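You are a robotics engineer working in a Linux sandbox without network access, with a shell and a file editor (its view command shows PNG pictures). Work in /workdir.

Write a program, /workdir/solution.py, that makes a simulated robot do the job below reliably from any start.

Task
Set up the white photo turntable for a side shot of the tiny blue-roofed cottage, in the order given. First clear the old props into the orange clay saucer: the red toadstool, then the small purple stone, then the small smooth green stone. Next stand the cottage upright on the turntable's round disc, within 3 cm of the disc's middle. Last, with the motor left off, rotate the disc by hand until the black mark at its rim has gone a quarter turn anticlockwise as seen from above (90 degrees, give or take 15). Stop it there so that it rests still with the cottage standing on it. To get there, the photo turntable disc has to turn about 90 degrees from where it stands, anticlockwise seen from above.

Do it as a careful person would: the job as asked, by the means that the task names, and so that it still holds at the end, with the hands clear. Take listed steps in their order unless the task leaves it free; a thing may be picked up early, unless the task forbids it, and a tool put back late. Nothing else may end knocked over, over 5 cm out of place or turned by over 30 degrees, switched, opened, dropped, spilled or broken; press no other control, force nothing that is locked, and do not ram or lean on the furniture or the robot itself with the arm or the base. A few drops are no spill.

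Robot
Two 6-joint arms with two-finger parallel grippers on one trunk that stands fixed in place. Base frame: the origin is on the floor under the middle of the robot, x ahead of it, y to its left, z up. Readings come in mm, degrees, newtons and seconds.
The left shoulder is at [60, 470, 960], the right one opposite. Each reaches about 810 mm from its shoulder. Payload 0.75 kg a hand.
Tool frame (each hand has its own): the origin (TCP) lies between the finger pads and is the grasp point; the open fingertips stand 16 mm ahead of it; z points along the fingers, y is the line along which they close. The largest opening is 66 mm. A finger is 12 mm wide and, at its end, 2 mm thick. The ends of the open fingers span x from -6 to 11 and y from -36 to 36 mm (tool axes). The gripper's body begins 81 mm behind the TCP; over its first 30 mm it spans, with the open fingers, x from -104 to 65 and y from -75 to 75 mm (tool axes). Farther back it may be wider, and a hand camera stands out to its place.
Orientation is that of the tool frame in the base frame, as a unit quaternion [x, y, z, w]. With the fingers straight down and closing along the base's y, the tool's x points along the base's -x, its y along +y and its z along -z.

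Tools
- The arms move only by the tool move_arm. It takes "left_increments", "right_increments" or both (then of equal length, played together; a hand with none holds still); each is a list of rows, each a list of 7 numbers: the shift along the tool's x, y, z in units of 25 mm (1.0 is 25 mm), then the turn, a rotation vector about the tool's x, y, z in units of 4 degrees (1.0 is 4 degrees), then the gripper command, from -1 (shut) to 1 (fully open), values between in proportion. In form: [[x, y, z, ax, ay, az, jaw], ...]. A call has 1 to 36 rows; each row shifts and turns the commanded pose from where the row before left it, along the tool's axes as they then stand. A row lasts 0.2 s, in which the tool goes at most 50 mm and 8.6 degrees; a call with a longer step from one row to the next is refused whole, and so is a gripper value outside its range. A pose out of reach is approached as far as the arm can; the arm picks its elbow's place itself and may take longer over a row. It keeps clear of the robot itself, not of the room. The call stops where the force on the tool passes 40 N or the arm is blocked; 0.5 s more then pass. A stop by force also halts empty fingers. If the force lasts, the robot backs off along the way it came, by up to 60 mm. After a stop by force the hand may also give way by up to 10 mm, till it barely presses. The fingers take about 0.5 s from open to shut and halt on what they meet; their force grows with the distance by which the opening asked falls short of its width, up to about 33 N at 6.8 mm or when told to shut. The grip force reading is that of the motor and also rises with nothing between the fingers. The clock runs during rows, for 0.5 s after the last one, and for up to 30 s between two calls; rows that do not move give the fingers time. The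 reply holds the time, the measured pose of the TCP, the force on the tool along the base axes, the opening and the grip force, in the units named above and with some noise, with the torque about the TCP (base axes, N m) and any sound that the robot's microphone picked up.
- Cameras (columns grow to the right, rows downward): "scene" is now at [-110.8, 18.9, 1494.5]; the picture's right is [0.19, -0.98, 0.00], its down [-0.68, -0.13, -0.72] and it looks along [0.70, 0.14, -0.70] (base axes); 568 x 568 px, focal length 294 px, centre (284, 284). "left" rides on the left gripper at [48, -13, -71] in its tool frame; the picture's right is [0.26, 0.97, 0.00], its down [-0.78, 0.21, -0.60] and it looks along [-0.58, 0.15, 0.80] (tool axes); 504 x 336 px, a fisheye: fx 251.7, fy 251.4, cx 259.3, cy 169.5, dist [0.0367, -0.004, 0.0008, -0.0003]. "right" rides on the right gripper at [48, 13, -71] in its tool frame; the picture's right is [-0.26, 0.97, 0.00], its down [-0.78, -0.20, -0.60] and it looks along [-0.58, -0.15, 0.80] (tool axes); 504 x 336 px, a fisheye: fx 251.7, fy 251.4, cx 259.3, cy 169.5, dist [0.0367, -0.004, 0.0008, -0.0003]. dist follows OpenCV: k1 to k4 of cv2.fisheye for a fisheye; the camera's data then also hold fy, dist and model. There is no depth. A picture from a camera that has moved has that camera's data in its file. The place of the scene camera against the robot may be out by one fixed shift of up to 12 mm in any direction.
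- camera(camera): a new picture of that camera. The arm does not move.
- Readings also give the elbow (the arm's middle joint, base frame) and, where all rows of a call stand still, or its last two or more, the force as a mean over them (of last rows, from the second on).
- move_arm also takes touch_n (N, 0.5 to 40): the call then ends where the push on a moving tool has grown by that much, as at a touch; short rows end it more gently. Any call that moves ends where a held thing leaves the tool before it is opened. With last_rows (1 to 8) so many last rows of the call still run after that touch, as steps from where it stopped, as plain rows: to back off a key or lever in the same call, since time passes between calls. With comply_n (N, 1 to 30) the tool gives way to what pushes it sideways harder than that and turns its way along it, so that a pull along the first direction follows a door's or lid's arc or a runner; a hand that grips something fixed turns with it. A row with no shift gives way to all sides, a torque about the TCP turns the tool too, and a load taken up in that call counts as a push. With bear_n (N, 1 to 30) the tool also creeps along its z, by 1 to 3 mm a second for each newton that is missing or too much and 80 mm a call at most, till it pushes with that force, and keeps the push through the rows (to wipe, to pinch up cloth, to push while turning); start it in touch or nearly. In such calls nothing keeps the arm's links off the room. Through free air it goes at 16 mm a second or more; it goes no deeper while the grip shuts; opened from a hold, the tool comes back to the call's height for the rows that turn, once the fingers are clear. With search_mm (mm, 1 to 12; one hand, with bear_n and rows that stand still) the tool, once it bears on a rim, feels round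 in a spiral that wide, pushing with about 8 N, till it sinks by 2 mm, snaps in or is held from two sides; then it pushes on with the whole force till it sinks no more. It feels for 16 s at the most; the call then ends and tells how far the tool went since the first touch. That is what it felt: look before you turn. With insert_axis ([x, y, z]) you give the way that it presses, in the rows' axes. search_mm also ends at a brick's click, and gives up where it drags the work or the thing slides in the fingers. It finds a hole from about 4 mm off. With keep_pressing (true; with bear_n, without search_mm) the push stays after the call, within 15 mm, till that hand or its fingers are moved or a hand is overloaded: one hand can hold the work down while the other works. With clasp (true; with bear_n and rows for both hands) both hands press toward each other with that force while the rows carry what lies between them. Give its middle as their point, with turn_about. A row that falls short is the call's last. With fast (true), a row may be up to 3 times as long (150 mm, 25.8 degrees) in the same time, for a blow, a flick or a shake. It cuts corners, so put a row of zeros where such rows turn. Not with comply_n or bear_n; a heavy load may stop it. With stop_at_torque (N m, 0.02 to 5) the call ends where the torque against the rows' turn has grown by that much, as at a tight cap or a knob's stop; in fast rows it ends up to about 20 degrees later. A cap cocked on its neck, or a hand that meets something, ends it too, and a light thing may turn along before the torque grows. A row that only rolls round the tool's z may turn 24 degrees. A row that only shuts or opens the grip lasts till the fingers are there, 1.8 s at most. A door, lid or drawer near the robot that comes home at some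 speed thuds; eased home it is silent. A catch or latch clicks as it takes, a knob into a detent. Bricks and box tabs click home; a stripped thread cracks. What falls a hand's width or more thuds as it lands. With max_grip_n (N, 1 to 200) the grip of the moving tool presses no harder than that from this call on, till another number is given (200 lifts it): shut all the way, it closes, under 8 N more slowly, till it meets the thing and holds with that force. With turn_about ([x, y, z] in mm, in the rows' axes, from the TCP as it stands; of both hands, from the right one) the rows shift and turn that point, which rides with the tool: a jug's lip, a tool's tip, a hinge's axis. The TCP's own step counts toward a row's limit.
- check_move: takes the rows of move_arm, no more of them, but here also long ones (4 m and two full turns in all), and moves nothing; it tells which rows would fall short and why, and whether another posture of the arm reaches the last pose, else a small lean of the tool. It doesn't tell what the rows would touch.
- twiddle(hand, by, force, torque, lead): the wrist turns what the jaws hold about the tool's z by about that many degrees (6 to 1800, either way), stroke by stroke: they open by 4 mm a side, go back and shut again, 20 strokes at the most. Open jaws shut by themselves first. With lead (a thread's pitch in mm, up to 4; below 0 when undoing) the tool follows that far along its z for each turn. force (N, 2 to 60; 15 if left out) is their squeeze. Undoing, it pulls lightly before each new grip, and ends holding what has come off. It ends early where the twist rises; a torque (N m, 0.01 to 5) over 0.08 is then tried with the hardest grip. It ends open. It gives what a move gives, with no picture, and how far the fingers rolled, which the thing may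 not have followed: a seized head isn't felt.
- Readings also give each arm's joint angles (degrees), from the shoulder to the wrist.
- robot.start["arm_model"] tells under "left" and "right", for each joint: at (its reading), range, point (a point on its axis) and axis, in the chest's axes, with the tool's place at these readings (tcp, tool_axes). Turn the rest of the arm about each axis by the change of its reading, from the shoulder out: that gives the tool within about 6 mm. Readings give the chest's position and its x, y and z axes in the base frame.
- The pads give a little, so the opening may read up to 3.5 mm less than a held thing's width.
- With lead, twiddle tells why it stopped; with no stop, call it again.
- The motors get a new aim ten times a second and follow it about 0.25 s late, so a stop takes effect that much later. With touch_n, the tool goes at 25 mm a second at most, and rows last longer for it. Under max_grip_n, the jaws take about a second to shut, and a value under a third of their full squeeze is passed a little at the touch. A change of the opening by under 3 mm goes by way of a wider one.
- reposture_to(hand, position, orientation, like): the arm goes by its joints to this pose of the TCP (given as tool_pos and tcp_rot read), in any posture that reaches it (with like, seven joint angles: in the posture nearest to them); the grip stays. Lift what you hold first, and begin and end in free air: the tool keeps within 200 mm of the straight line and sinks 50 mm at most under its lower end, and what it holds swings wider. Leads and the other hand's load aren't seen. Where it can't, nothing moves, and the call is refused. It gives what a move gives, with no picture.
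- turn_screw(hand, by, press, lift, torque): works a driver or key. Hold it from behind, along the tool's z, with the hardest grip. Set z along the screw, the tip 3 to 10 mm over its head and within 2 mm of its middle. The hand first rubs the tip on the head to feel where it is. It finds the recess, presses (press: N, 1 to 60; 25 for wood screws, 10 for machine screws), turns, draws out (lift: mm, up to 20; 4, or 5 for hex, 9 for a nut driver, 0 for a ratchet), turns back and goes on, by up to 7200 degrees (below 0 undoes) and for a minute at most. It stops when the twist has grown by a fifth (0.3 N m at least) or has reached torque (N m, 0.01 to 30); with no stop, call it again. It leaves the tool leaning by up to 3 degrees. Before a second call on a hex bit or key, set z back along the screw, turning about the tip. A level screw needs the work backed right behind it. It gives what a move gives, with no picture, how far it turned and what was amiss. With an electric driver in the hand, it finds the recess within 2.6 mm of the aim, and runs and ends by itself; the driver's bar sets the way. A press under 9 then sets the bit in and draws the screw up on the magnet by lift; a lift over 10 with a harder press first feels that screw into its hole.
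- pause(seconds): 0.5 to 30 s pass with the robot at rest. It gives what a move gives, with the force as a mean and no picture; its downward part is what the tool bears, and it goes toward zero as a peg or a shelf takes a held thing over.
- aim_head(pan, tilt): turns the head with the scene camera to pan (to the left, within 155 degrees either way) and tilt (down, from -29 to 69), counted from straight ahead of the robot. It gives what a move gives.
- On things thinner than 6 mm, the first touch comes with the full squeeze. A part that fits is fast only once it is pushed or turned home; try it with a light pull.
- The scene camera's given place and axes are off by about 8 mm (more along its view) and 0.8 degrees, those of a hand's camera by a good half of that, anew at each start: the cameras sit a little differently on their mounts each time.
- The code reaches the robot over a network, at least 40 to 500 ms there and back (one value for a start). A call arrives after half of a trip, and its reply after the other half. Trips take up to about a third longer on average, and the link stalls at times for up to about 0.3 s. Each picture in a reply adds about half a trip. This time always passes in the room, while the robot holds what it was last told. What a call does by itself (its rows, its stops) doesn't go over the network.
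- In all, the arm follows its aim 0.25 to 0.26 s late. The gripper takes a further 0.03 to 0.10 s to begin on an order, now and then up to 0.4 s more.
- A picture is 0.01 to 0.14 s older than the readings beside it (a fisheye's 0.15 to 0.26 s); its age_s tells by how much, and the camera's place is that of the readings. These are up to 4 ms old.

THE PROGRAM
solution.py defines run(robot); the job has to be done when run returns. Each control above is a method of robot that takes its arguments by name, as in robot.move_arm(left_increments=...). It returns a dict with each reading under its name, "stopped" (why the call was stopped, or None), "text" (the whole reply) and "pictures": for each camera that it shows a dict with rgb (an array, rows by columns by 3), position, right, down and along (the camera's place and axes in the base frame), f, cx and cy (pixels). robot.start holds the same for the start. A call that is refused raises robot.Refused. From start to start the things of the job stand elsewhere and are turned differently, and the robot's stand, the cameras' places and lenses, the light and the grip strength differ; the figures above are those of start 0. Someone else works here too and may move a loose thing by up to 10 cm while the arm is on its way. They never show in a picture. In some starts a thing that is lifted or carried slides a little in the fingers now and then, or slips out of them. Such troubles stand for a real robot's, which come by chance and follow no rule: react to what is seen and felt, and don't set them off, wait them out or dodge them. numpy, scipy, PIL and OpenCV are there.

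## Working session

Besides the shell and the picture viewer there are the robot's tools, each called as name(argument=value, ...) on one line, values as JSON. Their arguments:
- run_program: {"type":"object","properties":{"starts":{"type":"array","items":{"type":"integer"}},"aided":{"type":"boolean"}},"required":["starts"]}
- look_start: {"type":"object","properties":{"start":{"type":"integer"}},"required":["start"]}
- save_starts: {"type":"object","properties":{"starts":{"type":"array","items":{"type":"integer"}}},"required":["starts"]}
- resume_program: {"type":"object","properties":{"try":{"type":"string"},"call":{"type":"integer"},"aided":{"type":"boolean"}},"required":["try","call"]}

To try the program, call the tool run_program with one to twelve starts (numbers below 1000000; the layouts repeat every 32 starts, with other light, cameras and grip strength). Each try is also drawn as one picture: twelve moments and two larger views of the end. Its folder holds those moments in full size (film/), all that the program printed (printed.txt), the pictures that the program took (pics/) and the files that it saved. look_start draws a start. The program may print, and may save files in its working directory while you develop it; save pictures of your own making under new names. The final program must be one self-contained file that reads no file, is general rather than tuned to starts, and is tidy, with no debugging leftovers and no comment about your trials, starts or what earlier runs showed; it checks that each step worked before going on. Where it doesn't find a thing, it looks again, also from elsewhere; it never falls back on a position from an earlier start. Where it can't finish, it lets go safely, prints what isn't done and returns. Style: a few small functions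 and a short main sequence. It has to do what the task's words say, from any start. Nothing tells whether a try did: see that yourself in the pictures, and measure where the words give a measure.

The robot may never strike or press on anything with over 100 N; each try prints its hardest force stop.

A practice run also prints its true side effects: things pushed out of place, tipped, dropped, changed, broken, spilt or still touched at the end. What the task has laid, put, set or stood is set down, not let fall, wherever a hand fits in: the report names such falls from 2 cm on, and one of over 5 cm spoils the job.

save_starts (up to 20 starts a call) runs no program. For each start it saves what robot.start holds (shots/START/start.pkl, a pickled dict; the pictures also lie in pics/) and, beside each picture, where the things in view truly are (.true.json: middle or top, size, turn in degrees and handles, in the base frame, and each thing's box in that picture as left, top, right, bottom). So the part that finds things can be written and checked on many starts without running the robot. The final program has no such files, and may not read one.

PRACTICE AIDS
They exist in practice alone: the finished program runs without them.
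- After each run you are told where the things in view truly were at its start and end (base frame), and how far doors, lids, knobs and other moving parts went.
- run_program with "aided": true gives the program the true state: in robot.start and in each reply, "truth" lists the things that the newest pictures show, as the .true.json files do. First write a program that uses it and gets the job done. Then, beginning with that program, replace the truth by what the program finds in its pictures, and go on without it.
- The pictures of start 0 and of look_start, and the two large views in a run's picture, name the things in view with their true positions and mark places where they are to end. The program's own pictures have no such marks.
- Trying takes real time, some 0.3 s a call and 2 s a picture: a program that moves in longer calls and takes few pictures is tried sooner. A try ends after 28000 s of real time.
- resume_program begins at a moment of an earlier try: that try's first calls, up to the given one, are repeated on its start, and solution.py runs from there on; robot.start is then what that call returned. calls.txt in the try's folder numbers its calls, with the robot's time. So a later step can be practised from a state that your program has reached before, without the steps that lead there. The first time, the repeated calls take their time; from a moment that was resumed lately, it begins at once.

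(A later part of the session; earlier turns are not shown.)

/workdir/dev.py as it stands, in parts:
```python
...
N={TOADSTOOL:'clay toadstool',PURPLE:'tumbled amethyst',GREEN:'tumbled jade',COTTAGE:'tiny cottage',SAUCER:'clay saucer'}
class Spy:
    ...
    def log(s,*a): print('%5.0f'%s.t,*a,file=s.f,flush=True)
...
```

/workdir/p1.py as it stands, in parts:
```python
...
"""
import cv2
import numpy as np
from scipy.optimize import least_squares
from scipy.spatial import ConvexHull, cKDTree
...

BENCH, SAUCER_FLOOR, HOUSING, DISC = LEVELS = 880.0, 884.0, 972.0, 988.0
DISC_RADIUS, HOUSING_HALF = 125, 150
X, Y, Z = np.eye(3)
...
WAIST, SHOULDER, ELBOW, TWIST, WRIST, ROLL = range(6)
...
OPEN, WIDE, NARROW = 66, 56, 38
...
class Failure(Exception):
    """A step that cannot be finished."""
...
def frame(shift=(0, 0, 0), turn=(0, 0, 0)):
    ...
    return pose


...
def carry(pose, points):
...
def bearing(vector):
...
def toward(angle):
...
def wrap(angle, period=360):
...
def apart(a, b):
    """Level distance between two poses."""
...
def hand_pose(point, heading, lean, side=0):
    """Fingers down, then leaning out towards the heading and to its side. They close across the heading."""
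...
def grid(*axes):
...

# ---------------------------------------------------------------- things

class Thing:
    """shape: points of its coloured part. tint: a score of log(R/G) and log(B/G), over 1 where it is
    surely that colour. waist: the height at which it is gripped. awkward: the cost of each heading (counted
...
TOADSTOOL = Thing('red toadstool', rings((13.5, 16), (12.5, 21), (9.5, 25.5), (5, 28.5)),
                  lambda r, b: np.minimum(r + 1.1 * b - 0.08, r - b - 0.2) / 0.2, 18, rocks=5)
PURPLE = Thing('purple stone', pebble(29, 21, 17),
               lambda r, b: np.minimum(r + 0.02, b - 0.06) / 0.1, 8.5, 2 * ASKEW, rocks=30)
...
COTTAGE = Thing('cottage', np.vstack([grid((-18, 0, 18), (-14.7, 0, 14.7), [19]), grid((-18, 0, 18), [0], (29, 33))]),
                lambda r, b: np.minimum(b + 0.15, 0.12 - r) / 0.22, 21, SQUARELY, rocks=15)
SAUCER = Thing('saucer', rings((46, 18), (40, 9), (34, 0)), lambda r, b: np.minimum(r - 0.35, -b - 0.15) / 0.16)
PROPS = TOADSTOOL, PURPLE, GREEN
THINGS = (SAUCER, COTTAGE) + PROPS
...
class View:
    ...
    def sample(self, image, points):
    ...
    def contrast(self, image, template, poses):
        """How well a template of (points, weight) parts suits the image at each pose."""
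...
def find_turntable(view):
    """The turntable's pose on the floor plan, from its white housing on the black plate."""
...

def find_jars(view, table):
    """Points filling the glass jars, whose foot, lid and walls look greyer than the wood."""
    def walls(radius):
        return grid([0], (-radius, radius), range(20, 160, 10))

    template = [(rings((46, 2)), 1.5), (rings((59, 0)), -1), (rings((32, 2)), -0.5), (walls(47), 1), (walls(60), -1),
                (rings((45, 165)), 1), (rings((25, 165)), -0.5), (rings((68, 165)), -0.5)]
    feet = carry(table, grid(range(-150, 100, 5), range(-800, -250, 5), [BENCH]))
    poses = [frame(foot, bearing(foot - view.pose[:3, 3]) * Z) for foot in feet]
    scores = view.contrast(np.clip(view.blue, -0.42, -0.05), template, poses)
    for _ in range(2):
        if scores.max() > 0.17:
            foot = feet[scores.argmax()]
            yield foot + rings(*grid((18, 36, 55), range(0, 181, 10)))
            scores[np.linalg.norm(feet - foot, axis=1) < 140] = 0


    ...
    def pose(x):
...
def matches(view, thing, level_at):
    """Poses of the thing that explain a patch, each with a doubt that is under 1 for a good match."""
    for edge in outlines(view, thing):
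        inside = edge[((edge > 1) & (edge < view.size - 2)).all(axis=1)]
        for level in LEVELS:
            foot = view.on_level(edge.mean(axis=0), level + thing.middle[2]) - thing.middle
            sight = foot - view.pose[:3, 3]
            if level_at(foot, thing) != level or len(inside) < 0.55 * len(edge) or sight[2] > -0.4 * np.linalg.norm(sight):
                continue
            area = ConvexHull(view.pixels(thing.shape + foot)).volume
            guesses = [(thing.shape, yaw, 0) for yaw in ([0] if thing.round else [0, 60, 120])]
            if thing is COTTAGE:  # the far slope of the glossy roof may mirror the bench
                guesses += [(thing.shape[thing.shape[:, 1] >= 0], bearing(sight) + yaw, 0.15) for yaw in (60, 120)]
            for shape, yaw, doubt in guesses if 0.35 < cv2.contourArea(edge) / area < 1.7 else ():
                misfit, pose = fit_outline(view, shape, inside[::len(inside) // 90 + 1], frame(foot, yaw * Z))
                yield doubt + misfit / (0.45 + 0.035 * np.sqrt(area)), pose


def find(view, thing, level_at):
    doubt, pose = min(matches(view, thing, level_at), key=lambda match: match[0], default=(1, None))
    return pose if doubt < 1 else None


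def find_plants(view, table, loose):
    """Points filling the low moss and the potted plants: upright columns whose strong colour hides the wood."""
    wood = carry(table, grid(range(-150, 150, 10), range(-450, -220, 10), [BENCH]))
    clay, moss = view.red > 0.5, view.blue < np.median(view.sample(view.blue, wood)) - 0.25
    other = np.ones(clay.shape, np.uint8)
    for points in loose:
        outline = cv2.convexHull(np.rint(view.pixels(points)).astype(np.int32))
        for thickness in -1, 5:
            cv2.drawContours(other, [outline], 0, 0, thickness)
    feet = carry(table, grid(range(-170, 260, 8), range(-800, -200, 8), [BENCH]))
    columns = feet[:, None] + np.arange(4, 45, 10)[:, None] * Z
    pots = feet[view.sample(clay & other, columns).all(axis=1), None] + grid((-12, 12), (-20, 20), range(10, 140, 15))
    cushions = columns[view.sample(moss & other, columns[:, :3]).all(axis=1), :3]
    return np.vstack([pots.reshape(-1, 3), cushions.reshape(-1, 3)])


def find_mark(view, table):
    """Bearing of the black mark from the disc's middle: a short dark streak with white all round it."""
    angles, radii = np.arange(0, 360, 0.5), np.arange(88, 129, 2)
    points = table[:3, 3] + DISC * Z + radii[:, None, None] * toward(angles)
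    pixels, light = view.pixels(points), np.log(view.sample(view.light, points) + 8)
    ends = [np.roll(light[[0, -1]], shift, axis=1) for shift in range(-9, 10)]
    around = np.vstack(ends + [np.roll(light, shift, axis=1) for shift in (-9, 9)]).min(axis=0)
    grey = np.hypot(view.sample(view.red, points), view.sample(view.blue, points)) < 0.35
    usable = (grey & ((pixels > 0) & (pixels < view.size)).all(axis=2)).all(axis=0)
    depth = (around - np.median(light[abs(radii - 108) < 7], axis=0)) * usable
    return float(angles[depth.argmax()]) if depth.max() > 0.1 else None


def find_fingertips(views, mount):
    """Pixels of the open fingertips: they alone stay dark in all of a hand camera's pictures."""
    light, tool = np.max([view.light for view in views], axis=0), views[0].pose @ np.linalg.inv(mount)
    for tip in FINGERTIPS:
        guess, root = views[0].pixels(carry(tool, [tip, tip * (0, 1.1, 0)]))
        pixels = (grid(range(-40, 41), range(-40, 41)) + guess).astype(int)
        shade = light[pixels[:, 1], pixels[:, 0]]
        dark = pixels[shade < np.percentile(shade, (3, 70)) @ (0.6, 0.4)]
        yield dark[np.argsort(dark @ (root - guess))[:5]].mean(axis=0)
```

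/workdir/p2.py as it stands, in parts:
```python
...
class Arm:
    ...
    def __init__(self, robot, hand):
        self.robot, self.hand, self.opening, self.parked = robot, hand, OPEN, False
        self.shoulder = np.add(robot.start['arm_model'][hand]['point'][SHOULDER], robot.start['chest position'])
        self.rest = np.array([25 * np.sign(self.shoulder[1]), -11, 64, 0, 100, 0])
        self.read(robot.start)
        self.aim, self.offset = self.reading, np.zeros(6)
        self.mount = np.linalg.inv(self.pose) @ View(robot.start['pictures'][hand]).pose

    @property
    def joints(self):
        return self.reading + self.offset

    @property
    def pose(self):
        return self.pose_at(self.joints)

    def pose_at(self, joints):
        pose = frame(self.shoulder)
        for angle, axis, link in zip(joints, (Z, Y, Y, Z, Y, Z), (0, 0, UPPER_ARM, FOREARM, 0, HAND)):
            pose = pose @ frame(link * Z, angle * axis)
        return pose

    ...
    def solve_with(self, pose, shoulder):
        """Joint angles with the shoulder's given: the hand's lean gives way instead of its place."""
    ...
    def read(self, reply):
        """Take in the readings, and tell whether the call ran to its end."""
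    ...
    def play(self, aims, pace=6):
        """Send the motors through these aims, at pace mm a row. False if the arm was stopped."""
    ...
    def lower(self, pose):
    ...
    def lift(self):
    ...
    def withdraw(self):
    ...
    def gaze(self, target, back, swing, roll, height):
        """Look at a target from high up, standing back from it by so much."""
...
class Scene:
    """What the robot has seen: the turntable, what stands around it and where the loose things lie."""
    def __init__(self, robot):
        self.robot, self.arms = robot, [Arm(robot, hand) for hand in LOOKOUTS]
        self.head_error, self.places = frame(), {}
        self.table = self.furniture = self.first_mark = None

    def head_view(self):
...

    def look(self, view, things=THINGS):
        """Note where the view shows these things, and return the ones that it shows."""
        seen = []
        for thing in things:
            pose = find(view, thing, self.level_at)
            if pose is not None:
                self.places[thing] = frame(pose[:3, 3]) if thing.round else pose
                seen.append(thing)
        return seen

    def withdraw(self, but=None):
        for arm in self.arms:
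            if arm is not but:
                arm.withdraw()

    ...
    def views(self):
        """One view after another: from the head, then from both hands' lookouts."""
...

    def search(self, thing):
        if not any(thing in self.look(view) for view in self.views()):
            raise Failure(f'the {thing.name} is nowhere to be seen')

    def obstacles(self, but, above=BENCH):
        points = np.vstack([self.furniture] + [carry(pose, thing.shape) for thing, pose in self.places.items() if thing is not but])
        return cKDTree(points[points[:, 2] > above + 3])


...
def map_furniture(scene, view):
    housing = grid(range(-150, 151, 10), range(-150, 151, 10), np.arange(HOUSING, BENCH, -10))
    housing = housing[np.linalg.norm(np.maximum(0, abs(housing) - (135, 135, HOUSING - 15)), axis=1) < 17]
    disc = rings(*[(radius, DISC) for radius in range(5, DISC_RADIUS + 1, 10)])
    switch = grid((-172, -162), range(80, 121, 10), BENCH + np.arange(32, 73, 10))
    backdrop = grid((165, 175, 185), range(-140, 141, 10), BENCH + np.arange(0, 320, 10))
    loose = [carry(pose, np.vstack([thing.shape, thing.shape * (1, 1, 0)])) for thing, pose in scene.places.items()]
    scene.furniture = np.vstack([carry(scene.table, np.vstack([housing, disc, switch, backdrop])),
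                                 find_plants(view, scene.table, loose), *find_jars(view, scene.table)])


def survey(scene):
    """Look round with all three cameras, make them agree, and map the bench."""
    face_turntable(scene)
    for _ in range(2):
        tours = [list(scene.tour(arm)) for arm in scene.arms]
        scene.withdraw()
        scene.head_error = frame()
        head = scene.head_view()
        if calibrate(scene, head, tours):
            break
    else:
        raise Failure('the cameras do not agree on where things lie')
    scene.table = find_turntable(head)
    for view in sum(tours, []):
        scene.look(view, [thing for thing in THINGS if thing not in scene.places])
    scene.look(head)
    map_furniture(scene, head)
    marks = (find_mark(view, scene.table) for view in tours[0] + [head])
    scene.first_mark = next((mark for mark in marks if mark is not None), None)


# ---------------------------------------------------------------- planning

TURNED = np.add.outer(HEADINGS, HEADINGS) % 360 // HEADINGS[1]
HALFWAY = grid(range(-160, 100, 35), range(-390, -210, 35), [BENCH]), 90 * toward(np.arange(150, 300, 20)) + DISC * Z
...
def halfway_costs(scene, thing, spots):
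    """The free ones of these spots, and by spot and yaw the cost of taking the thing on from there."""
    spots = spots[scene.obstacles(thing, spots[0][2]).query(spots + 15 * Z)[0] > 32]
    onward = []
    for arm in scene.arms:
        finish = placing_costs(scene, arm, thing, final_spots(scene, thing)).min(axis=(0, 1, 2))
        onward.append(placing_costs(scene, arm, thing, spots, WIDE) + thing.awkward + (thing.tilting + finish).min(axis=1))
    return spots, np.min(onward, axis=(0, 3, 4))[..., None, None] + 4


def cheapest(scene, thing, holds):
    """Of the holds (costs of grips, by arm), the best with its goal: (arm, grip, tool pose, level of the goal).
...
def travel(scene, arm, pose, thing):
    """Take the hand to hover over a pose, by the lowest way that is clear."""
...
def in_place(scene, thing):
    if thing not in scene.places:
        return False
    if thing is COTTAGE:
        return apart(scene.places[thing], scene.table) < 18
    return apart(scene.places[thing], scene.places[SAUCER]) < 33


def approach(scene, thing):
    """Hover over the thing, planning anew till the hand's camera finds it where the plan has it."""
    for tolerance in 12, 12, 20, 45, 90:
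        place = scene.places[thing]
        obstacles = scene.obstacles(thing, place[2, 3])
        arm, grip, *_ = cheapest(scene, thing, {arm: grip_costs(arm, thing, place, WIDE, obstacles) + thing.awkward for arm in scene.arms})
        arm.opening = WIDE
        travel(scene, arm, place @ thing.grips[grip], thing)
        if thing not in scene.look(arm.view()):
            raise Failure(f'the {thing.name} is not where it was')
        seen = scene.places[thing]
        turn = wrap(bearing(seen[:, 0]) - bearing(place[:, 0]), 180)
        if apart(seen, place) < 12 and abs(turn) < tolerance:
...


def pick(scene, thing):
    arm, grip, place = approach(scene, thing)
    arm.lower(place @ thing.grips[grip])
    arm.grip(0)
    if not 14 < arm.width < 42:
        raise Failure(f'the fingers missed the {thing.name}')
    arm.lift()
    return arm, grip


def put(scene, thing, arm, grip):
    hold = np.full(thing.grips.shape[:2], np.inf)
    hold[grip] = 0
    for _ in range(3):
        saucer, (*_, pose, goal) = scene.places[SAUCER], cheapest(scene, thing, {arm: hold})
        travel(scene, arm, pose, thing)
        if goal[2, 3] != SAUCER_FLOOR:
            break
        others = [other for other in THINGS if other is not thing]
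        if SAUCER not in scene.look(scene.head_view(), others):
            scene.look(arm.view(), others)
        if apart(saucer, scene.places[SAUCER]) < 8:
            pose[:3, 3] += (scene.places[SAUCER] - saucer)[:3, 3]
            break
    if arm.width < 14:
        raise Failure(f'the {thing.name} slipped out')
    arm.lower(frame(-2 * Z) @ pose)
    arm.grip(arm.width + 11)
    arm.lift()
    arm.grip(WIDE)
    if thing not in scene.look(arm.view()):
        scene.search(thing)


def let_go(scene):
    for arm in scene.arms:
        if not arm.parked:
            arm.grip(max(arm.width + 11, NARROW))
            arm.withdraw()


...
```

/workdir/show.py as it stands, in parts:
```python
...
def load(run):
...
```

View /workdir/v/a.png

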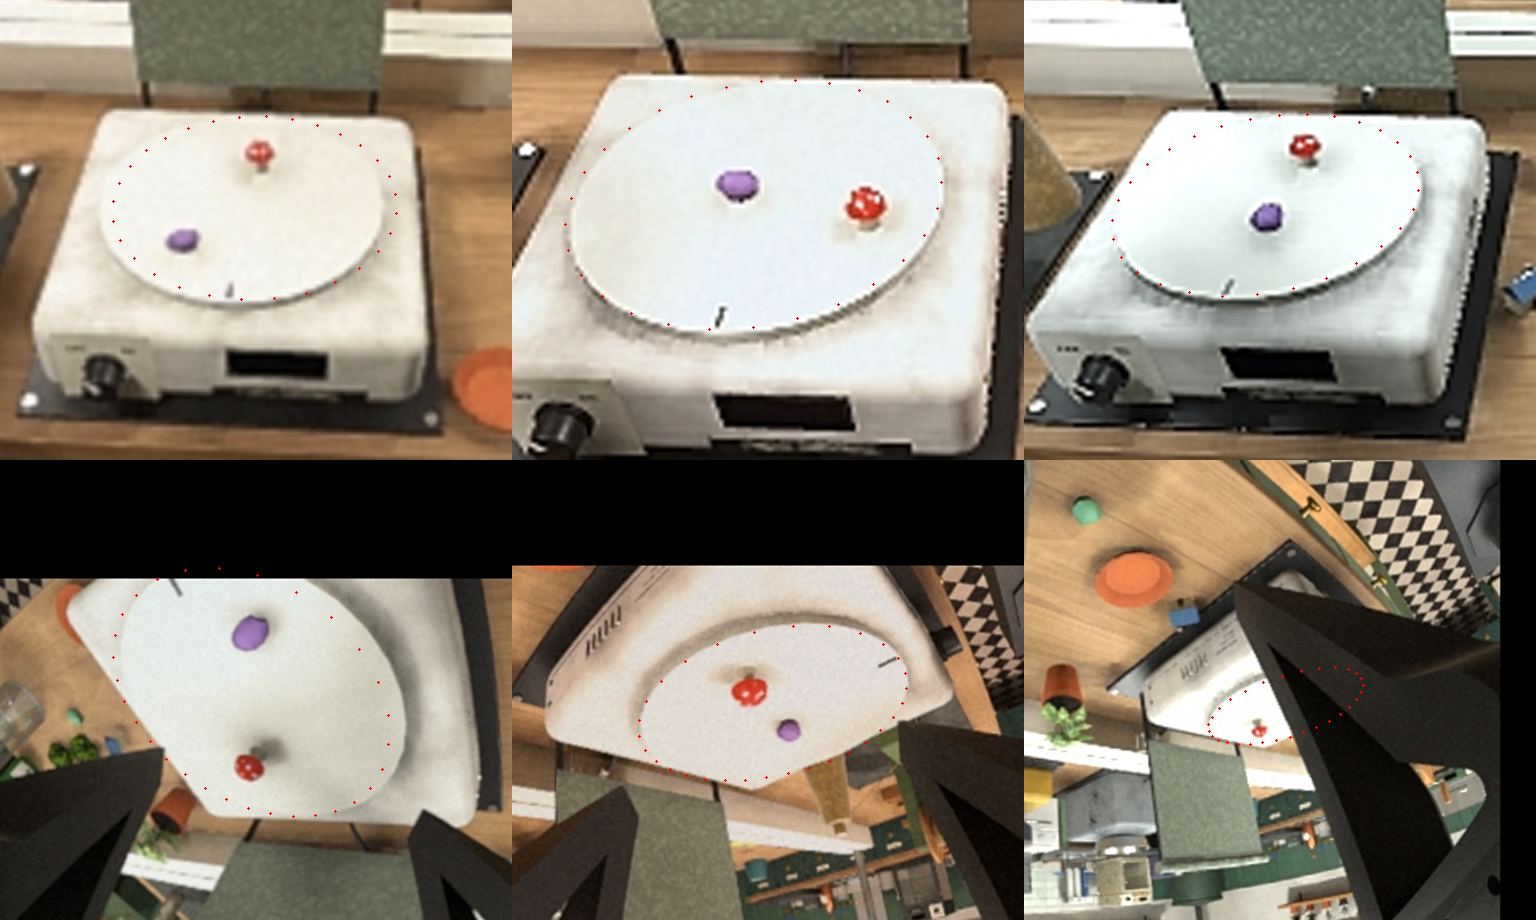

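```bash
cd /workdir && python - <<'E'
s=open('p1.py').read()
s=s.replace("from scipy.optimize","from scipy.ndimage import maximum_filter, minimum_filter\nfrom scipy.optimize")
s=s.replace('''

# ---------------------------------------------------------------- things
''','''

def housing(rounding=22):
    """Points on the turntable's rounded housing, and their normals."""
    across = np.linspace(-HOUSING_HALF, HOUSING_HALF, 51)
    box = grid(across, across, np.arange(HOUSING, BENCH, -6))
    box = box[(abs(box) == box.max(axis=0)).any(axis=1)]
    core = np.clip(box, rounding - box.max(axis=0), box.max(axis=0) - rounding)
    normals = (box - core) / np.linalg.norm(box - core, axis=1, keepdims=True)
    return core + rounding * normals, normals


# ---------------------------------------------------------------- things
''')
a=s.index("def find_jars")
s=s[:a]+'''def centre_turntable(views, table):
    """Shift the turntable till the outline of its white housing runs along the sharpest edges in all these views."""
    (points, normals), scores = housing(), 0
    poses = [table @ frame(shift) for shift in grid(range(-20, 21), range(-20, 21), [0])]
    for view in views:
        sight = points - carry(np.linalg.inv(table), view.pose[:3, 3])
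        rim = (abs((sight * normals).sum(axis=1)) < 0.12 * np.linalg.norm(sight, axis=1)) & (normals[:, 2] > 0)
        template = [(points[rim] - 3 * normals[rim], 1), (points[rim] + 3 * normals[rim], -1)]
        scores += view.contrast(view.light, template, poses)
    return poses[scores.argmax()]


'''+s[a:]
a=s.index("def find_mark");b=s.index("def find_fingertips")
s=s[:a]+'''def find_mark(view, table):
    """Bearing of the black mark from the disc's middle: a short dark streak with white all round it."""
    angles, radii = np.arange(0, 360, 0.5), np.arange(84, 133, 2)
    points = table[:3, 3] + DISC * Z + radii[:, None, None] * toward(angles)
    pixels, light = view.pixels(points), np.log(view.sample(view.light, points) + 8)
    grey = np.hypot(view.sample(view.red, points), view.sample(view.blue, points)) < 0.35
    usable = grey & ((pixels > 0) & (pixels < view.size)).all(axis=2)
    around = minimum_filter(light * usable, footprint=np.pad(np.zeros((15, 17)), 1, constant_values=1), mode='wrap')
    depth = (around - maximum_filter(np.where(usable, light, np.inf), (5, 1)))[8:-8].max(axis=0)
    return float(angles[depth.argmax()]) if depth.max() > 0.08 else None


'''+s[b:]
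open('p1.py','w').write(s)
s=open('p2.py').read()
a=s.index("    housing = grid");b=s.index("    disc = rings")
s=s[:a]+s[b:]
s=s.replace("np.vstack([housing, disc","np.vstack([housing()[0], disc")
s=s.replace("    scene.table = find_turntable(head)\n","    scene.table = centre_turntable([head] + sum(tours, []), find_turntable(head))\n")
open('p2.py','w').write(s)
E
cat > t14.py <<'E'
from show import *
import glob,time,p1
from dev import N
np.set_printoptions(precision=0,suppress=True,linewidth=200)
for p in sorted(sum([glob.glob(f'runs/{r}*/log.pkl') for r in sys.argv[1:]],[])):
    run=p.split('/')[1];d,V=load(run)
    if d['table'] is None: continue
    T=V[14].T;C=np.array(T['turntable disc']['top']);sc=Scene.__new__(Scene);sc.table=d['table'];sc.places={}
    E=np.median([(p[:2,3]-T[N[t]]['centre'][:2]) for t in (TOADSTOOL,PURPLE) for p in [find(V[i],t,sc.level_at) for i in range(3,9)] if p is not None],0)
    out='%s old %s'%(run,(d['table'][:3,3]-C)[:2]-E)
    for nm,vs in ('head',V[14:15]),('left',V[3:9]),('all',V[3:15]):
        t0=time.time();tb=centre_turntable(vs,d['table']);out+=' %s %s'%(nm,(tb[:3,3]-C)[:2]-E)
    print(out,'t%.1f'%(time.time()-t0))
    print('     ',' '.join('.' if m is None else '%d'%wrap(m-180-v.T['photo turntable disc']['now']) for v in V[3:] for m in [find_mark(v,tb)]))
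E
python t14.py 009 010 013
```

```text
009_start0 old [1. 1.] head [16. 14.] left [ 14. -13.] all [ 14. -11.] t1.0
      . . . . . . . . . . . . . . . . . . . . . . . . . . . . . . . . . . -8
009_start9 old [2. 2.] head [17. 12.] left [ 16. -13.] all [ 15. -12.] t0.9
      . . . . . . . . . . . . . . . . . . 134 . . . . . . . . . . . . . . . -7 . . . . -7 . .
010_start69 old [1. 2.] head [18. 15.] left [ 14. -13.] all [15. 15.] t0.9
      . . . . . . . . . . . . . . . . . . . . . . . . . . . . . . . . . . .
010_start76 old [1. 2.] head [18. 16.] left [ 14. -13.] all [14. 13.] t0.9
      . . . . . . . . . . . . . . -50 . . . . . . . . . . . . . . . . . . . . .
010_start77 old [  2. -13.] head [ 18. -11.] left [ 16. -13.] all [ 17. -12.] t0.9
      -178 . . . . . . . . . . . . . . . . . . . . . . . . . . . . . . . . . . . . .
010_start87 old [3. 2.] head [22. 13.] left [ 16. -11.] all [16. 13.] t0.9
      . . . . . . . . . . . . . . . . . . . . . . . . . . . . . . . . . .
010_start95 old [5. 0.] head [14. 12.] left [ 15. -11.] all [15. 15.] t0.7
      . . . . . . . . . . . . . . . . . . . . . . . . . . . . . . . . . . . . . . . . . . . . . . . . . . . . . . . . . . . . . . . . . . . . . . . . . . . . . . . . . . . . . . . . . . . . . . . . .
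013_start100 old [3. 3.] head [18. 13.] left [ 17. -12.] all [17. 14.] t0.9
      . . . . . . . . . . . . . . . -23 . . . 167 . . . . . . . . . . . . . . . . . . . . .
013_start108 old [2. 4.] head [14. 15.] left [14. 12.] all [14. 13.] t0.9
      . . . . . . . . . . . . . . . . . . . . . . . . . . . . . . . . . . . . . .
013_start109 old [  3. -12.] head [ 19. -11.] left [ 16. -12.] all [ 16. -12.] t0.9
      . . . . . . . . . . . . . . . . . . . . . . . . . . . . . . 14 . . .
013_start114 old [4. 2.] head [20. 13.] left [ 19. -14.] all [17. 16.] t0.9
      . . . . . . . . . . . . . . . . . . . . . . . . . . . . . . . . . . . . . . .
013_start119 old [3. 1.] head [21. 13.] left [ 17. -13.] all [17. 13.] t0.9
      . . . . . . . . . . . . . . . . . . . . . . . . . . . . . . . . . . . . . . . . .
013_start127 old [ 2. -1.] head [17. 11.] left [ 16. -12.] all [ 16. -11.] t1.0
      . . . . . . . . . . . . . . . . . . . . . . . . . . . . . . . . . . . . . . . . . . -10 -9 -7
```

```bash
cd /workdir && cat > t15.py <<'E'
from show import *
import glob
from dev import N
from scipy.optimize import minimize
D=[]
for p in sorted(glob.glob('runs/013*/log.pkl')+glob.glob('runs/009*/log.pkl')):
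    d,V=load(p.split('/')[1]);T=V[14].T;C=np.array(T['turntable disc']['top']);sc=Scene.__new__(Scene);sc.table=d['table'];sc.places={}
    E=np.median([(p[:2,3]-T[N[t]]['centre'][:2]) for t in (TOADSTOOL,PURPLE) for p in [find(V[i],t,sc.level_at) for i in range(3,9)] if p is not None],0)
    D+=[(v,frame((*(C[:2]+E),0))) for v in V[3:15]]
u=np.linspace(0,1,61);B=grid(u,u,np.linspace(0,1,19));B=B[(B[:,:2]==0).any(1)|(B==1).any(1)]
def score(x):
    lo,hi,r=np.array([x[0],x[2],880]),np.array([x[1],x[3],x[4]]),x[5]
    box=lo+B*(hi-lo);core=np.clip(box,lo+(r,r,0),hi-r);n=(box-core)/np.linalg.norm(box-core,axis=1,keepdims=True);P=core+r*n;s=0
    for v,t in D:
        sight=P+t[:3,3]-v.pose[:3,3];rim=(abs((sight*n).sum(1))<.12*np.linalg.norm(sight,axis=1))&(n[:,2]>0)
        s+=v.contrast(v.light,[(P[rim]-3*n[rim],1),(P[rim]+3*n[rim],-1)],[t])[0]
    return s/len(D)
for r in 10,16,22,30:
    x=np.array([-150,150,-150,150,972,r],float)
    for it in range(4):
        for dirn in np.r_[np.eye(6)[:4],[[.5,-.5,.5,-.5,1,0],[1,-1,1,-1,1,0]]]:
            ds=np.arange(-20,21,2.) if it==0 else np.arange(-4,4.1,1)
            x=x+dirn*ds[np.argmax([score(x+dirn*k) for k in ds])]
    print(x,score(x))
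E
python t15.py
```

```text
[-122.5  151.5 -154.5  154.5  976.    10. ] 46.87097
[-148.  158. -159.  160.  974.   16.] 46.59351
[-149.  160. -161.  161.  976.   22.] 49.205204
[-150.  162. -162.  162.  979.   30.] 47.56753
```

```bash
cd /workdir && python - <<'E'
s=open('p1.py').read()
a=s.index("def housing");b=s.index("# ---------------------------------------------------------------- things")
s=s[:a]+'''def housing(rounding=22):
    """Points on the turntable's rounded housing, and their normals."""
    low, high = np.array([(10 - HOUSING_HALF, -HOUSING_HALF, BENCH), (HOUSING_HALF, HOUSING_HALF, HOUSING)])
    box = grid(*map(np.linspace, low, high, (53, 53, 17)))
    box = box[((box == low) | (box == high)).any(axis=1)]
    core = np.clip(box, low + rounding, high - rounding)
    normals = (box - core) / np.linalg.norm(box - core, axis=1, keepdims=True)
    return core + rounding * normals, normals


'''+s[b:]
s=s.replace("884.0, 972.0, 988.0","884.0, 975.0, 988.0").replace("HOUSING_HALF = 125, 150","HOUSING_HALF = 125, 160")
open('p1.py','w').write(s)
E
python t14.py 009 010 013
```

```text
009_start0 old [1. 1.] head [3. 1.] left [ 0. -0.] all [ 0. -0.] t1.0
      . . . . . . . -1 . . . . . . . . . . . . . . . . . . . . . . 0 . . . 0
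009_start9 old [2. 2.] head [ 2. -0.] left [ 2. -0.] all [1. 1.] t0.9
      . . . . . . . -1 . -2 -3 . . . . . . . 0 . . . . . . . . . . . . . 0 0 0 . 0 . 0 0 . 0
010_start69 old [1. 2.] head [4. 3.] left [ 1. -0.] all [1. 1.] t0.9
      0 . 0 . 0 . . 0 . . . . . . . . . 0 . . . . . . . . 0 . . . . . . 0 0
010_start76 old [1. 2.] head [5. 4.] left [0. 0.] all [1. 0.] t1.0
      0 . 0 . 0 . . -1 . . -2 . . . -59 . . . . . . . . . . . . 75 . . . . . . . .
010_start77 old [  2. -13.] head [3. 0.] left [ 2. -1.] all [2. 0.] t1.0
      -1 . . . . . . -1 . . . . . . . . . . . . . . . . . . . . . . . . . . . . . .
010_start87 old [3. 2.] head [ 7. -0.] left [2. 1.] all [2. 1.] t1.0
      0 . 0 0 . . . . . . . . . . . . . . . . . . . . . . . . . . . . . .
010_start95 old [5. 0.] head [-0. -1.] left [1. 0.] all [1. 0.] t1.0
      0 . . . . . . -1 . -1 -2 . . . . . . . . . . . . . . . 0 . . . . 0 . . 0 . . . -1 . . 0 . . 0 . . . . . 0 . . 0 . . . . . 0 . . 0 . . . -2 . . 0 . . 0 . . . . . 0 . . 0 . . . -1 . . 0 . . 0 . . . -2 .
013_start100 old [3. 3.] head [4. 1.] left [2. 1.] all [2. 1.] t1.0
      0 . . 1 . . . . . . . . . . . -32 . . . . . . . . . . . . . . . 0 . . 0 . 0 0 0 0 .
013_start108 old [2. 4.] head [1. 3.] left [ 0. -0.] all [1. 1.] t1.2
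      0 . . . . . . . . . -2 . . . . . . . . . . . . . . . 0 . . . . 0 . 0 . 0 . .
013_start109 old [  3. -12.] head [ 8. -0.] left [ 2. -0.] all [ 2. -0.] t1.2
      . . . . . . . -1 . . . . . . . . . . . . . . . . . . . . -1 . . . . .
013_start114 old [4. 2.] head [5. 1.] left [5. 0.] all [2. 2.] t1.1
      0 . . . . . . -1 . 0 -2 0 0 . 0 . . . 0 . . . . 0 . 0 . 0 . . 0 . . . . . . . .
013_start119 old [3. 1.] head [6. 0.] left [2. 0.] all [2. 0.] t1.0
      0 . . 0 . . . . . . . . . . . . . . . . . . . . . . . . . . . . . . . . 0 . 0 . 0
013_start127 old [ 2. -1.] head [ 1. -1.] left [ 2. -0.] all [1. 1.] t1.1
      0 . . 0 . . . . . . . . . . . . . . . . . . . . . . . . 0 . . . . . . . . . . . 0 . 0 0 0
```

```bash
cd /workdir && python show.py 010_start76 17 30 013_start100 18 009_start0 3 4 5 013_start109 3 4 -6
```

```text
(no output)
```

View /workdir/v/a.png

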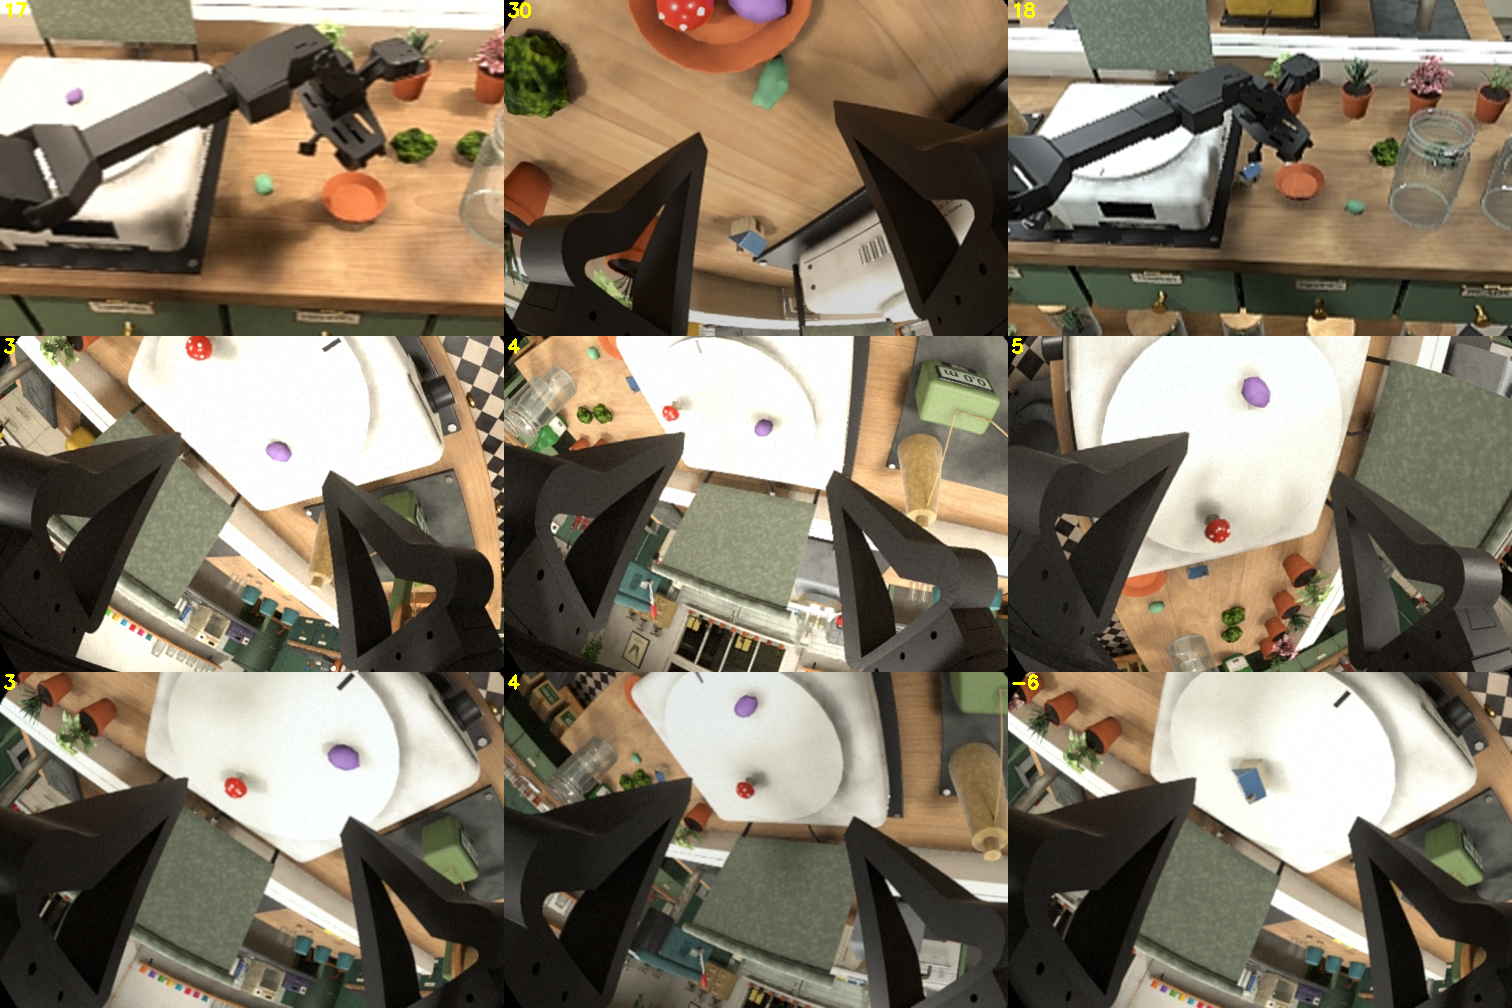

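```bash
cd /workdir && grep -E "look|TRUE tiny" runs/013_start127/dev.txt | tail -16 | cut -c1-150; python show.py 013_start127 14 28 30 31 32 34 35 37 40
```

```text
  250       TRUE tiny cottage [696.0, -202.0, 898.0] -163.0 0
  250    look 33 cot[ 696. -200.  880.]16
  263    look 34 cot[ 695. -200.  880.]16
  300       TRUE tiny cottage [433.0, -195.0, 898.0] -60.0 0
  300    look 35 sau[435. -83. 880.]0 cot[ 425. -187.  880.]121 gre[425. -93. 884.]52
  308    look 36 sau[432. -84. 880.]0 cot[ 426. -193.  880.]125 red[447. -76. 884.]0 pur[421. -72. 884.]151 gre[424. -99. 884.]96
  331    look 37 red[449. -79. 884.]0 gre[ 423. -101.  884.]96
  341    look 38 sau[433. -84. 880.]0 cot[ 427. -193.  880.]125 red[446. -77. 884.]0 pur[421. -72. 884.]151 gre[424. -99. 884.]96
  364    look 39 red[449. -79. 884.]0 gre[ 424. -101.  884.]-83
  374    look 40 sau[432. -85. 880.]0 cot[ 427. -193.  880.]125 red[447. -77. 884.]0 pur[421. -72. 884.]-20 gre[424. -98. 884.]-74
  396    look 41 cot[ 430. -199.  880.]121 red[449. -79. 884.]0 gre[ 424. -101.  884.]92
  428       TRUE tiny cottage [590.0, 174.0, 1006.0] -61.0 0
  428    look 42 cot[585. 171. 988.]119
  469       TRUE tiny cottage [587.0, 173.0, 1006.0] -13.0 0
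  498       TRUE tiny cottage [586.0, 171.0, 1006.0] 15.0 0
  521       TRUE tiny cottage [586.0, 170.0, 1006.0] 27.0 0
```

View /workdir/v/a.png

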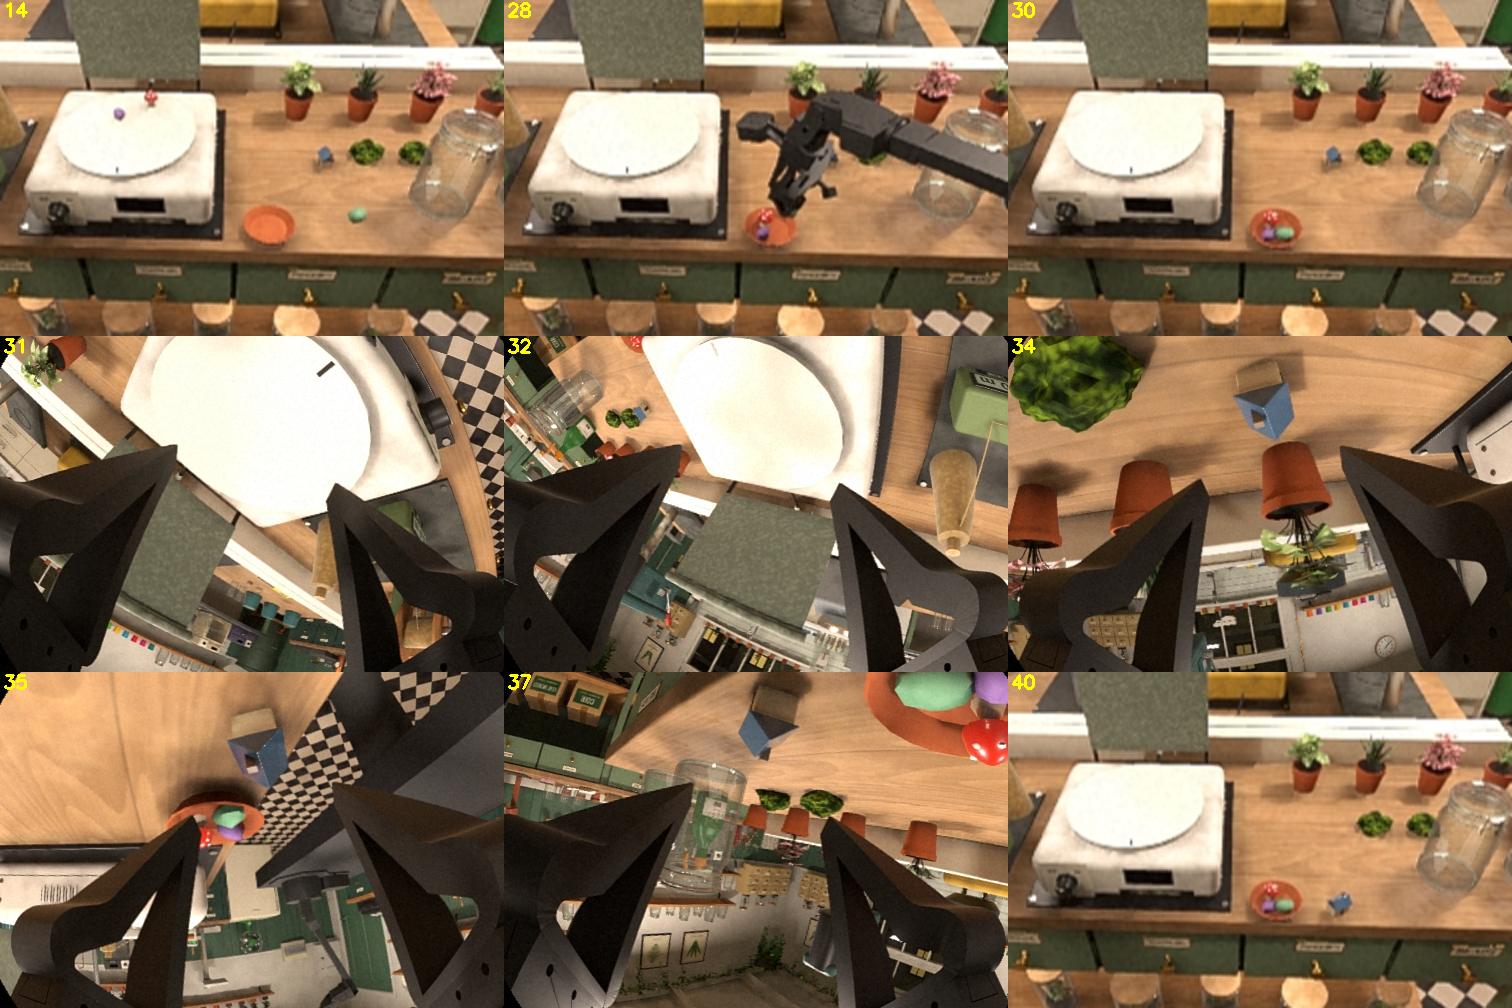

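```bash
cd /workdir && python - <<'E'
s=open('p1.py').read()
s=s.replace("sight[2] > -0.4 *","sight[2] > -0.3 *")
a=s.index("def find(view");b=s.index("def find_plants")
s=s[:a]+'''def find(view, thing, level_at, expected=None):
    """The pose that matches best, if any does. Where the thing is expected, a rougher match will do."""
    found = [(doubt / (1 if expected is None or apart(pose, expected) > 20 else 2.5), pose)
             for doubt, pose in matches(view, thing, level_at)]
    return min(found + [(1, None)], key=lambda match: match[0])[1]


'''+s[b:]
s=s.replace("around = minimum_filter(light * usable, footprint","around = minimum_filter(light * (usable & (light > np.log(110))), footprint")
open('p1.py','w').write(s)

s=open('p2.py').read()
s=s.replace("self.head_error, self.places = frame(), {}","self.head_error, self.places, self.fresh = frame(), {}, set()")
s=s.replace("self.table = self.furniture = self.first_mark = None","self.table = self.furniture = None")
a=s.index("    def look(self");b=s.index("    def withdraw(self, but")
s=s[:a]+'''    def look(self, view, things=THINGS, expected=None):
        """Note where the view shows these things, and return the ones that it shows."""
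        seen = set()
        for thing in things:
            pose = find(view, thing, self.level_at, self.places[thing] if thing is expected else None)
            if pose is not None:
                for place in self.places.values() if thing is SAUCER else ():
                    if place[2, 3] == SAUCER_FLOOR:
                        place[:3, 3] += (pose - self.places[SAUCER])[:3, 3]
                self.places[thing] = frame(pose[:3, 3]) if thing.round else pose
                seen.add(thing)
        self.fresh |= seen
        return seen

'''+s[b:]
a=s.index("    def search(self");b=s.index("    def obstacles(")
s=s[:a]+'''    def search(self, *things):
        """Look round till these things have all been seen since a hand last touched anything."""
        views = self.views()
        for thing in things:
            while thing not in self.fresh:
                view = next(views, None)
                if view is None:
                    raise Failure(f'the {thing.name} is nowhere to be seen')
                self.look(view)

'''+s[b:]
a=s.index("    marks = (find_mark");b=s.index("\n\n# ---------------------------------------------------------------- planning")
s=s[:a]+s[b:]
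s=s.replace("scene.places[SAUCER]) < 33","scene.places[SAUCER]) < 38")
s=s.replace("    return spots, np.min(onward, axis=(0, 3, 4))[..., None, None] + 4","""    near_edge = spots[:, 0, None] < scene.table[0, 3] - 140
    return spots, (np.min(onward, axis=(0, 3, 4)) + 4 + 1.5 * near_edge)[..., None, None]""")
s=s.replace("if thing not in scene.look(arm.view()):\n            raise","if thing not in scene.look(arm.view(), expected=thing):\n            raise")
s=s.replace("self.robot, self.hand, self.opening, self.parked = robot, hand, OPEN, False","self.robot, self.hand, self.opening, self.parked, self.taken_from = robot, hand, OPEN, False, None")
s=s.replace('''    def pose_at(self''','''    @property
    def holding(self):
        return self.opening == 0 and 13 < self.width < 42

    def pose_at(self''')
a=s.index("def pick(")
s=s[:a]+'''def pick(scene, thing):
    arm, grip, place = approach(scene, thing)
    arm.taken_from = place @ thing.grips[grip]
    arm.lower(arm.taken_from)
    arm.grip(0)
    if not arm.holding:
        arm.grip(WIDE)
        raise Failure(f'the fingers missed the {thing.name}')
    arm.lift()
    return arm, grip


def set_down(arm, pose):
    arm.lower(frame(-2 * Z) @ pose)
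    arm.grip(arm.width + 11)
    arm.lift()
    arm.grip(WIDE)


def put(scene, thing, arm, grip):
    hold = np.full(thing.grips.shape[:2], np.inf)
    hold[grip] = 0
    for _ in range(3):
        saucer, (*_, pose, goal) = scene.places[SAUCER], cheapest(scene, thing, {arm: hold})
        travel(scene, arm, pose, thing)
        if goal[2, 3] != SAUCER_FLOOR:
            break
        others = [other for other in THINGS if other is not thing]
        if SAUCER not in scene.look(scene.head_view(), others):
            scene.look(arm.view(), others)
        if apart(saucer, scene.places[SAUCER]) < 8:
            pose[:3, 3] += (scene.places[SAUCER] - saucer)[:3, 3]
            break
    if not arm.holding:
        raise Failure(f'the {thing.name} slipped out')
    set_down(arm, pose)
    scene.places[thing], scene.fresh = goal, set()
    scene.look(arm.view(), expected=thing)


def let_go(scene):
    """Put back what a hand still holds, and take the hands away."""
    for arm in scene.arms:
        if arm.holding:
            travel(scene, arm, arm.taken_from, None)
            set_down(arm, arm.taken_from)
    scene.withdraw()
    scene.fresh = set()


def bring(scene, thing):
    """Move a thing till it is seen in its place, starting over after a mishap."""
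    for _ in range(10):
        scene.search(SAUCER, thing)
        if in_place(scene, thing):
            return
        try:
            put(scene, thing, *pick(scene, thing))
        except Failure as mishap:
            print('Trying again:', mishap)
            let_go(scene)
    raise Failure(f'the {thing.name} could not be put in its place')


# ---------------------------------------------------------------- turning the disc

def disc_arm(scene):
    return min(scene.arms, key=lambda arm: apart(frame(arm.shoulder), scene.table))


def read_mark(scene, expected=180):
    """Look for the black mark at this bearing first, then all round the rim."""
    arm = disc_arm(scene)
    scene.withdraw()
    arm.grip(OPEN)
    for angle in expected + np.array([0, -50, 50, -110, 110, 180]):
        target = carry(scene.table, DISC * Z + 80 * toward(angle))
        mark = find_mark(arm.gaze(target, 100, 0, 0, 1150), scene.table)
        if mark is not None:
            return mark
    raise Failure('the black mark is nowhere to be seen')


def drag_disc(scene, angle, press):
    """Press the shut fingertips on the disc near its rim and draw them round its middle."""
    arm, middle = disc_arm(scene), carry(scene.table, DISC * Z)
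    heading = bearing(middle - arm.shoulder)
    arc = middle - 100 * toward(heading + np.linspace(-angle, angle, int(abs(angle) / 6) + 2) / 2)
    lean = np.interp(np.linalg.norm(arc[0] - arm.shoulder), (480, 580), (10, 30))
    poses = [hand_pose(point, heading, lean) @ frame((-6, 0, -16)) for point in arc]
    arm.opening = 0
    travel(scene, arm, poses[0], None)
    arm.lower(poses[0])
    lag = arm.lag(arm.joints) - arm.offset
    arm.play([arm.solve_with(frame(-press * Z) @ pose, arm.joints[SHOULDER]) + lag for pose in poses], pace=8)
    arm.lift()
    scene.fresh = set()


def turn_disc(scene, first_mark):
    mark, press = read_mark(scene, first_mark), 10
    for _ in range(8):
        missing = wrap(first_mark + 90 - mark)
        print('   mark', mark, missing)  # DEV
        if abs(missing) < 6:
            return
        angle = np.clip(missing + 3 * np.sign(missing), -100, 100)
        drag_disc(scene, angle, press)
        before, mark = mark, read_mark(scene, mark + angle)
        if wrap(mark - before) / angle < 0.6:
            press += 3
    raise Failure('the disc does not come to a quarter turn')


def check_all(scene):
    scene.search(*THINGS)
    for thing in PROPS + (COTTAGE,):
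        if not in_place(scene, thing):
            raise Failure(f'the {thing.name} has left its place')


def run(robot):
    scene = Scene(robot)
    try:
        survey(scene)
        first_mark = read_mark(scene)
        for thing in PROPS + (COTTAGE,):
            bring(scene, thing)
        turn_disc(scene, first_mark)
        check_all(scene)
    except (Failure, robot.Refused) as failure:
        print('Not done:', failure)
    with suppress(Failure, robot.Refused):
        let_go(scene)
'''
open('p2.py','w').write(s)
s=open('p1.py').read()
s=s.replace("import cv2\n","from contextlib import suppress\n\nimport cv2\n",1)
s=s.replace("            sight = foot - view.pose[:3, 3]\n","            foot[2], sight = level, foot - view.pose[:3, 3]\n")
open('p1.py','w').write(s)
E
(python t6.py 0 > o0.txt 2>&1 &  python t6.py 1 > o1.txt 2>&1; wait); sort -n o0.txt o1.txt | grep -E "FAIL|[0-9][0-9]\.[0-9][lr]| [6-9]\.[0-9][lr]|Error"
```

```text
 2| 2.7l   0 35/35 e74/40 | 2.6l   0 30/30 e57/39 | 1.5r 165 25/20 e62/83 | 6.6r   0 20/20 e62/51  1.4l   0 20/20 e41/57   t11
 3| 3.7r  60 50/50 e41/106 | 6.1l   0 25/30 e87/28 | 0.7r   0 10/10 e110/94 | 5.6r  90 40/50 e60/35   t3
12| 1.5l 150 25/25 e87/42 | 1.2l   0 20/25 e88/49 | 2.1r  15 30/20 e38/76 |20.9l  90 30+29 e34/96   t21
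14| 1.5l 150 25/25 e92/41 | 1.4l  15 20/20 e74/49 | 2.9r   0 45/25 e86/51 | 9.6l  75 25/25 e27/87   t18
16| 4.6l  15 50/50 e78/33 | 5.1l 165 20/25 e68/33 | 1.4r   0 10/ 0 e62/45 | 8.0r   0 20/20 e51/89  2.9l   0 40/35 e37/76   t16
17| 0.5l 165 10/10 e76/59 | 0.8l   0  0/ 0 e78/56 | 8.3l 105 30/ 0 e31/56 | 4.4l  90 45/40 e35/102   t21
18| 4.4l   0 45/45 e88/29 | 4.2l   0 20/20 e74/30 |12.6r 165 10/10 e84/19 | 5.9r   0 10/10 e44/68  0.7l   0 10/10 e49/72   t30
19| 1.7l 165 30/30 e53/57 | 1.1l   0 20/20 e66/60 | 3.7r  30 40/30 e58/42 | 6.5l   0 55/50 e26/71   t3
20| 2.7l 165 35/35 e74/39 | 2.2l   0 25/30 e80/43 | 2.9r 105 25/20 e47/61 |10.2r   0 50/50 e38/48  1.8l   0 30/30 e49/62   t10
23| 2.0l   0 30/30 e84/42 | 3.6l 165 25/30 e56/38 |FAIL|12.6r   0 50/45 e29/53  3.1l   0 45/40 e41/69   t16
24| 2.2l 150 30/30 e67/40 | 2.1l  15 20/20 e64/41 | 5.7r   0  0/10 e52/23 | 7.8l   0 50-47 e28/71   t3
27| 4.9l  30 50/50 e77/35 | 6.7l   0 20/20 e52/48  1.4r 165 20/10 e54/58 | 4.8r  45 30/ 0 e37/45 | 1.8l   0 25/25 e40/70   t8
29| 3.4l   0 45/45 e94/39 | 3.2l   0 20/25 e81/31 | 1.9r   0 10/ 0 e42/46 | 8.4r   0 25/25 e48/91  2.9l   0 40/35 e37/76   t16
31| 4.9l 150 50/50 e39/35 | 4.9l 150 35/30 e41/29 | 1.0r  15 10/10 e73/62 |14.7r   0 25/25 e43/75  7.4l   0 55/50 e26/63   t9
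```

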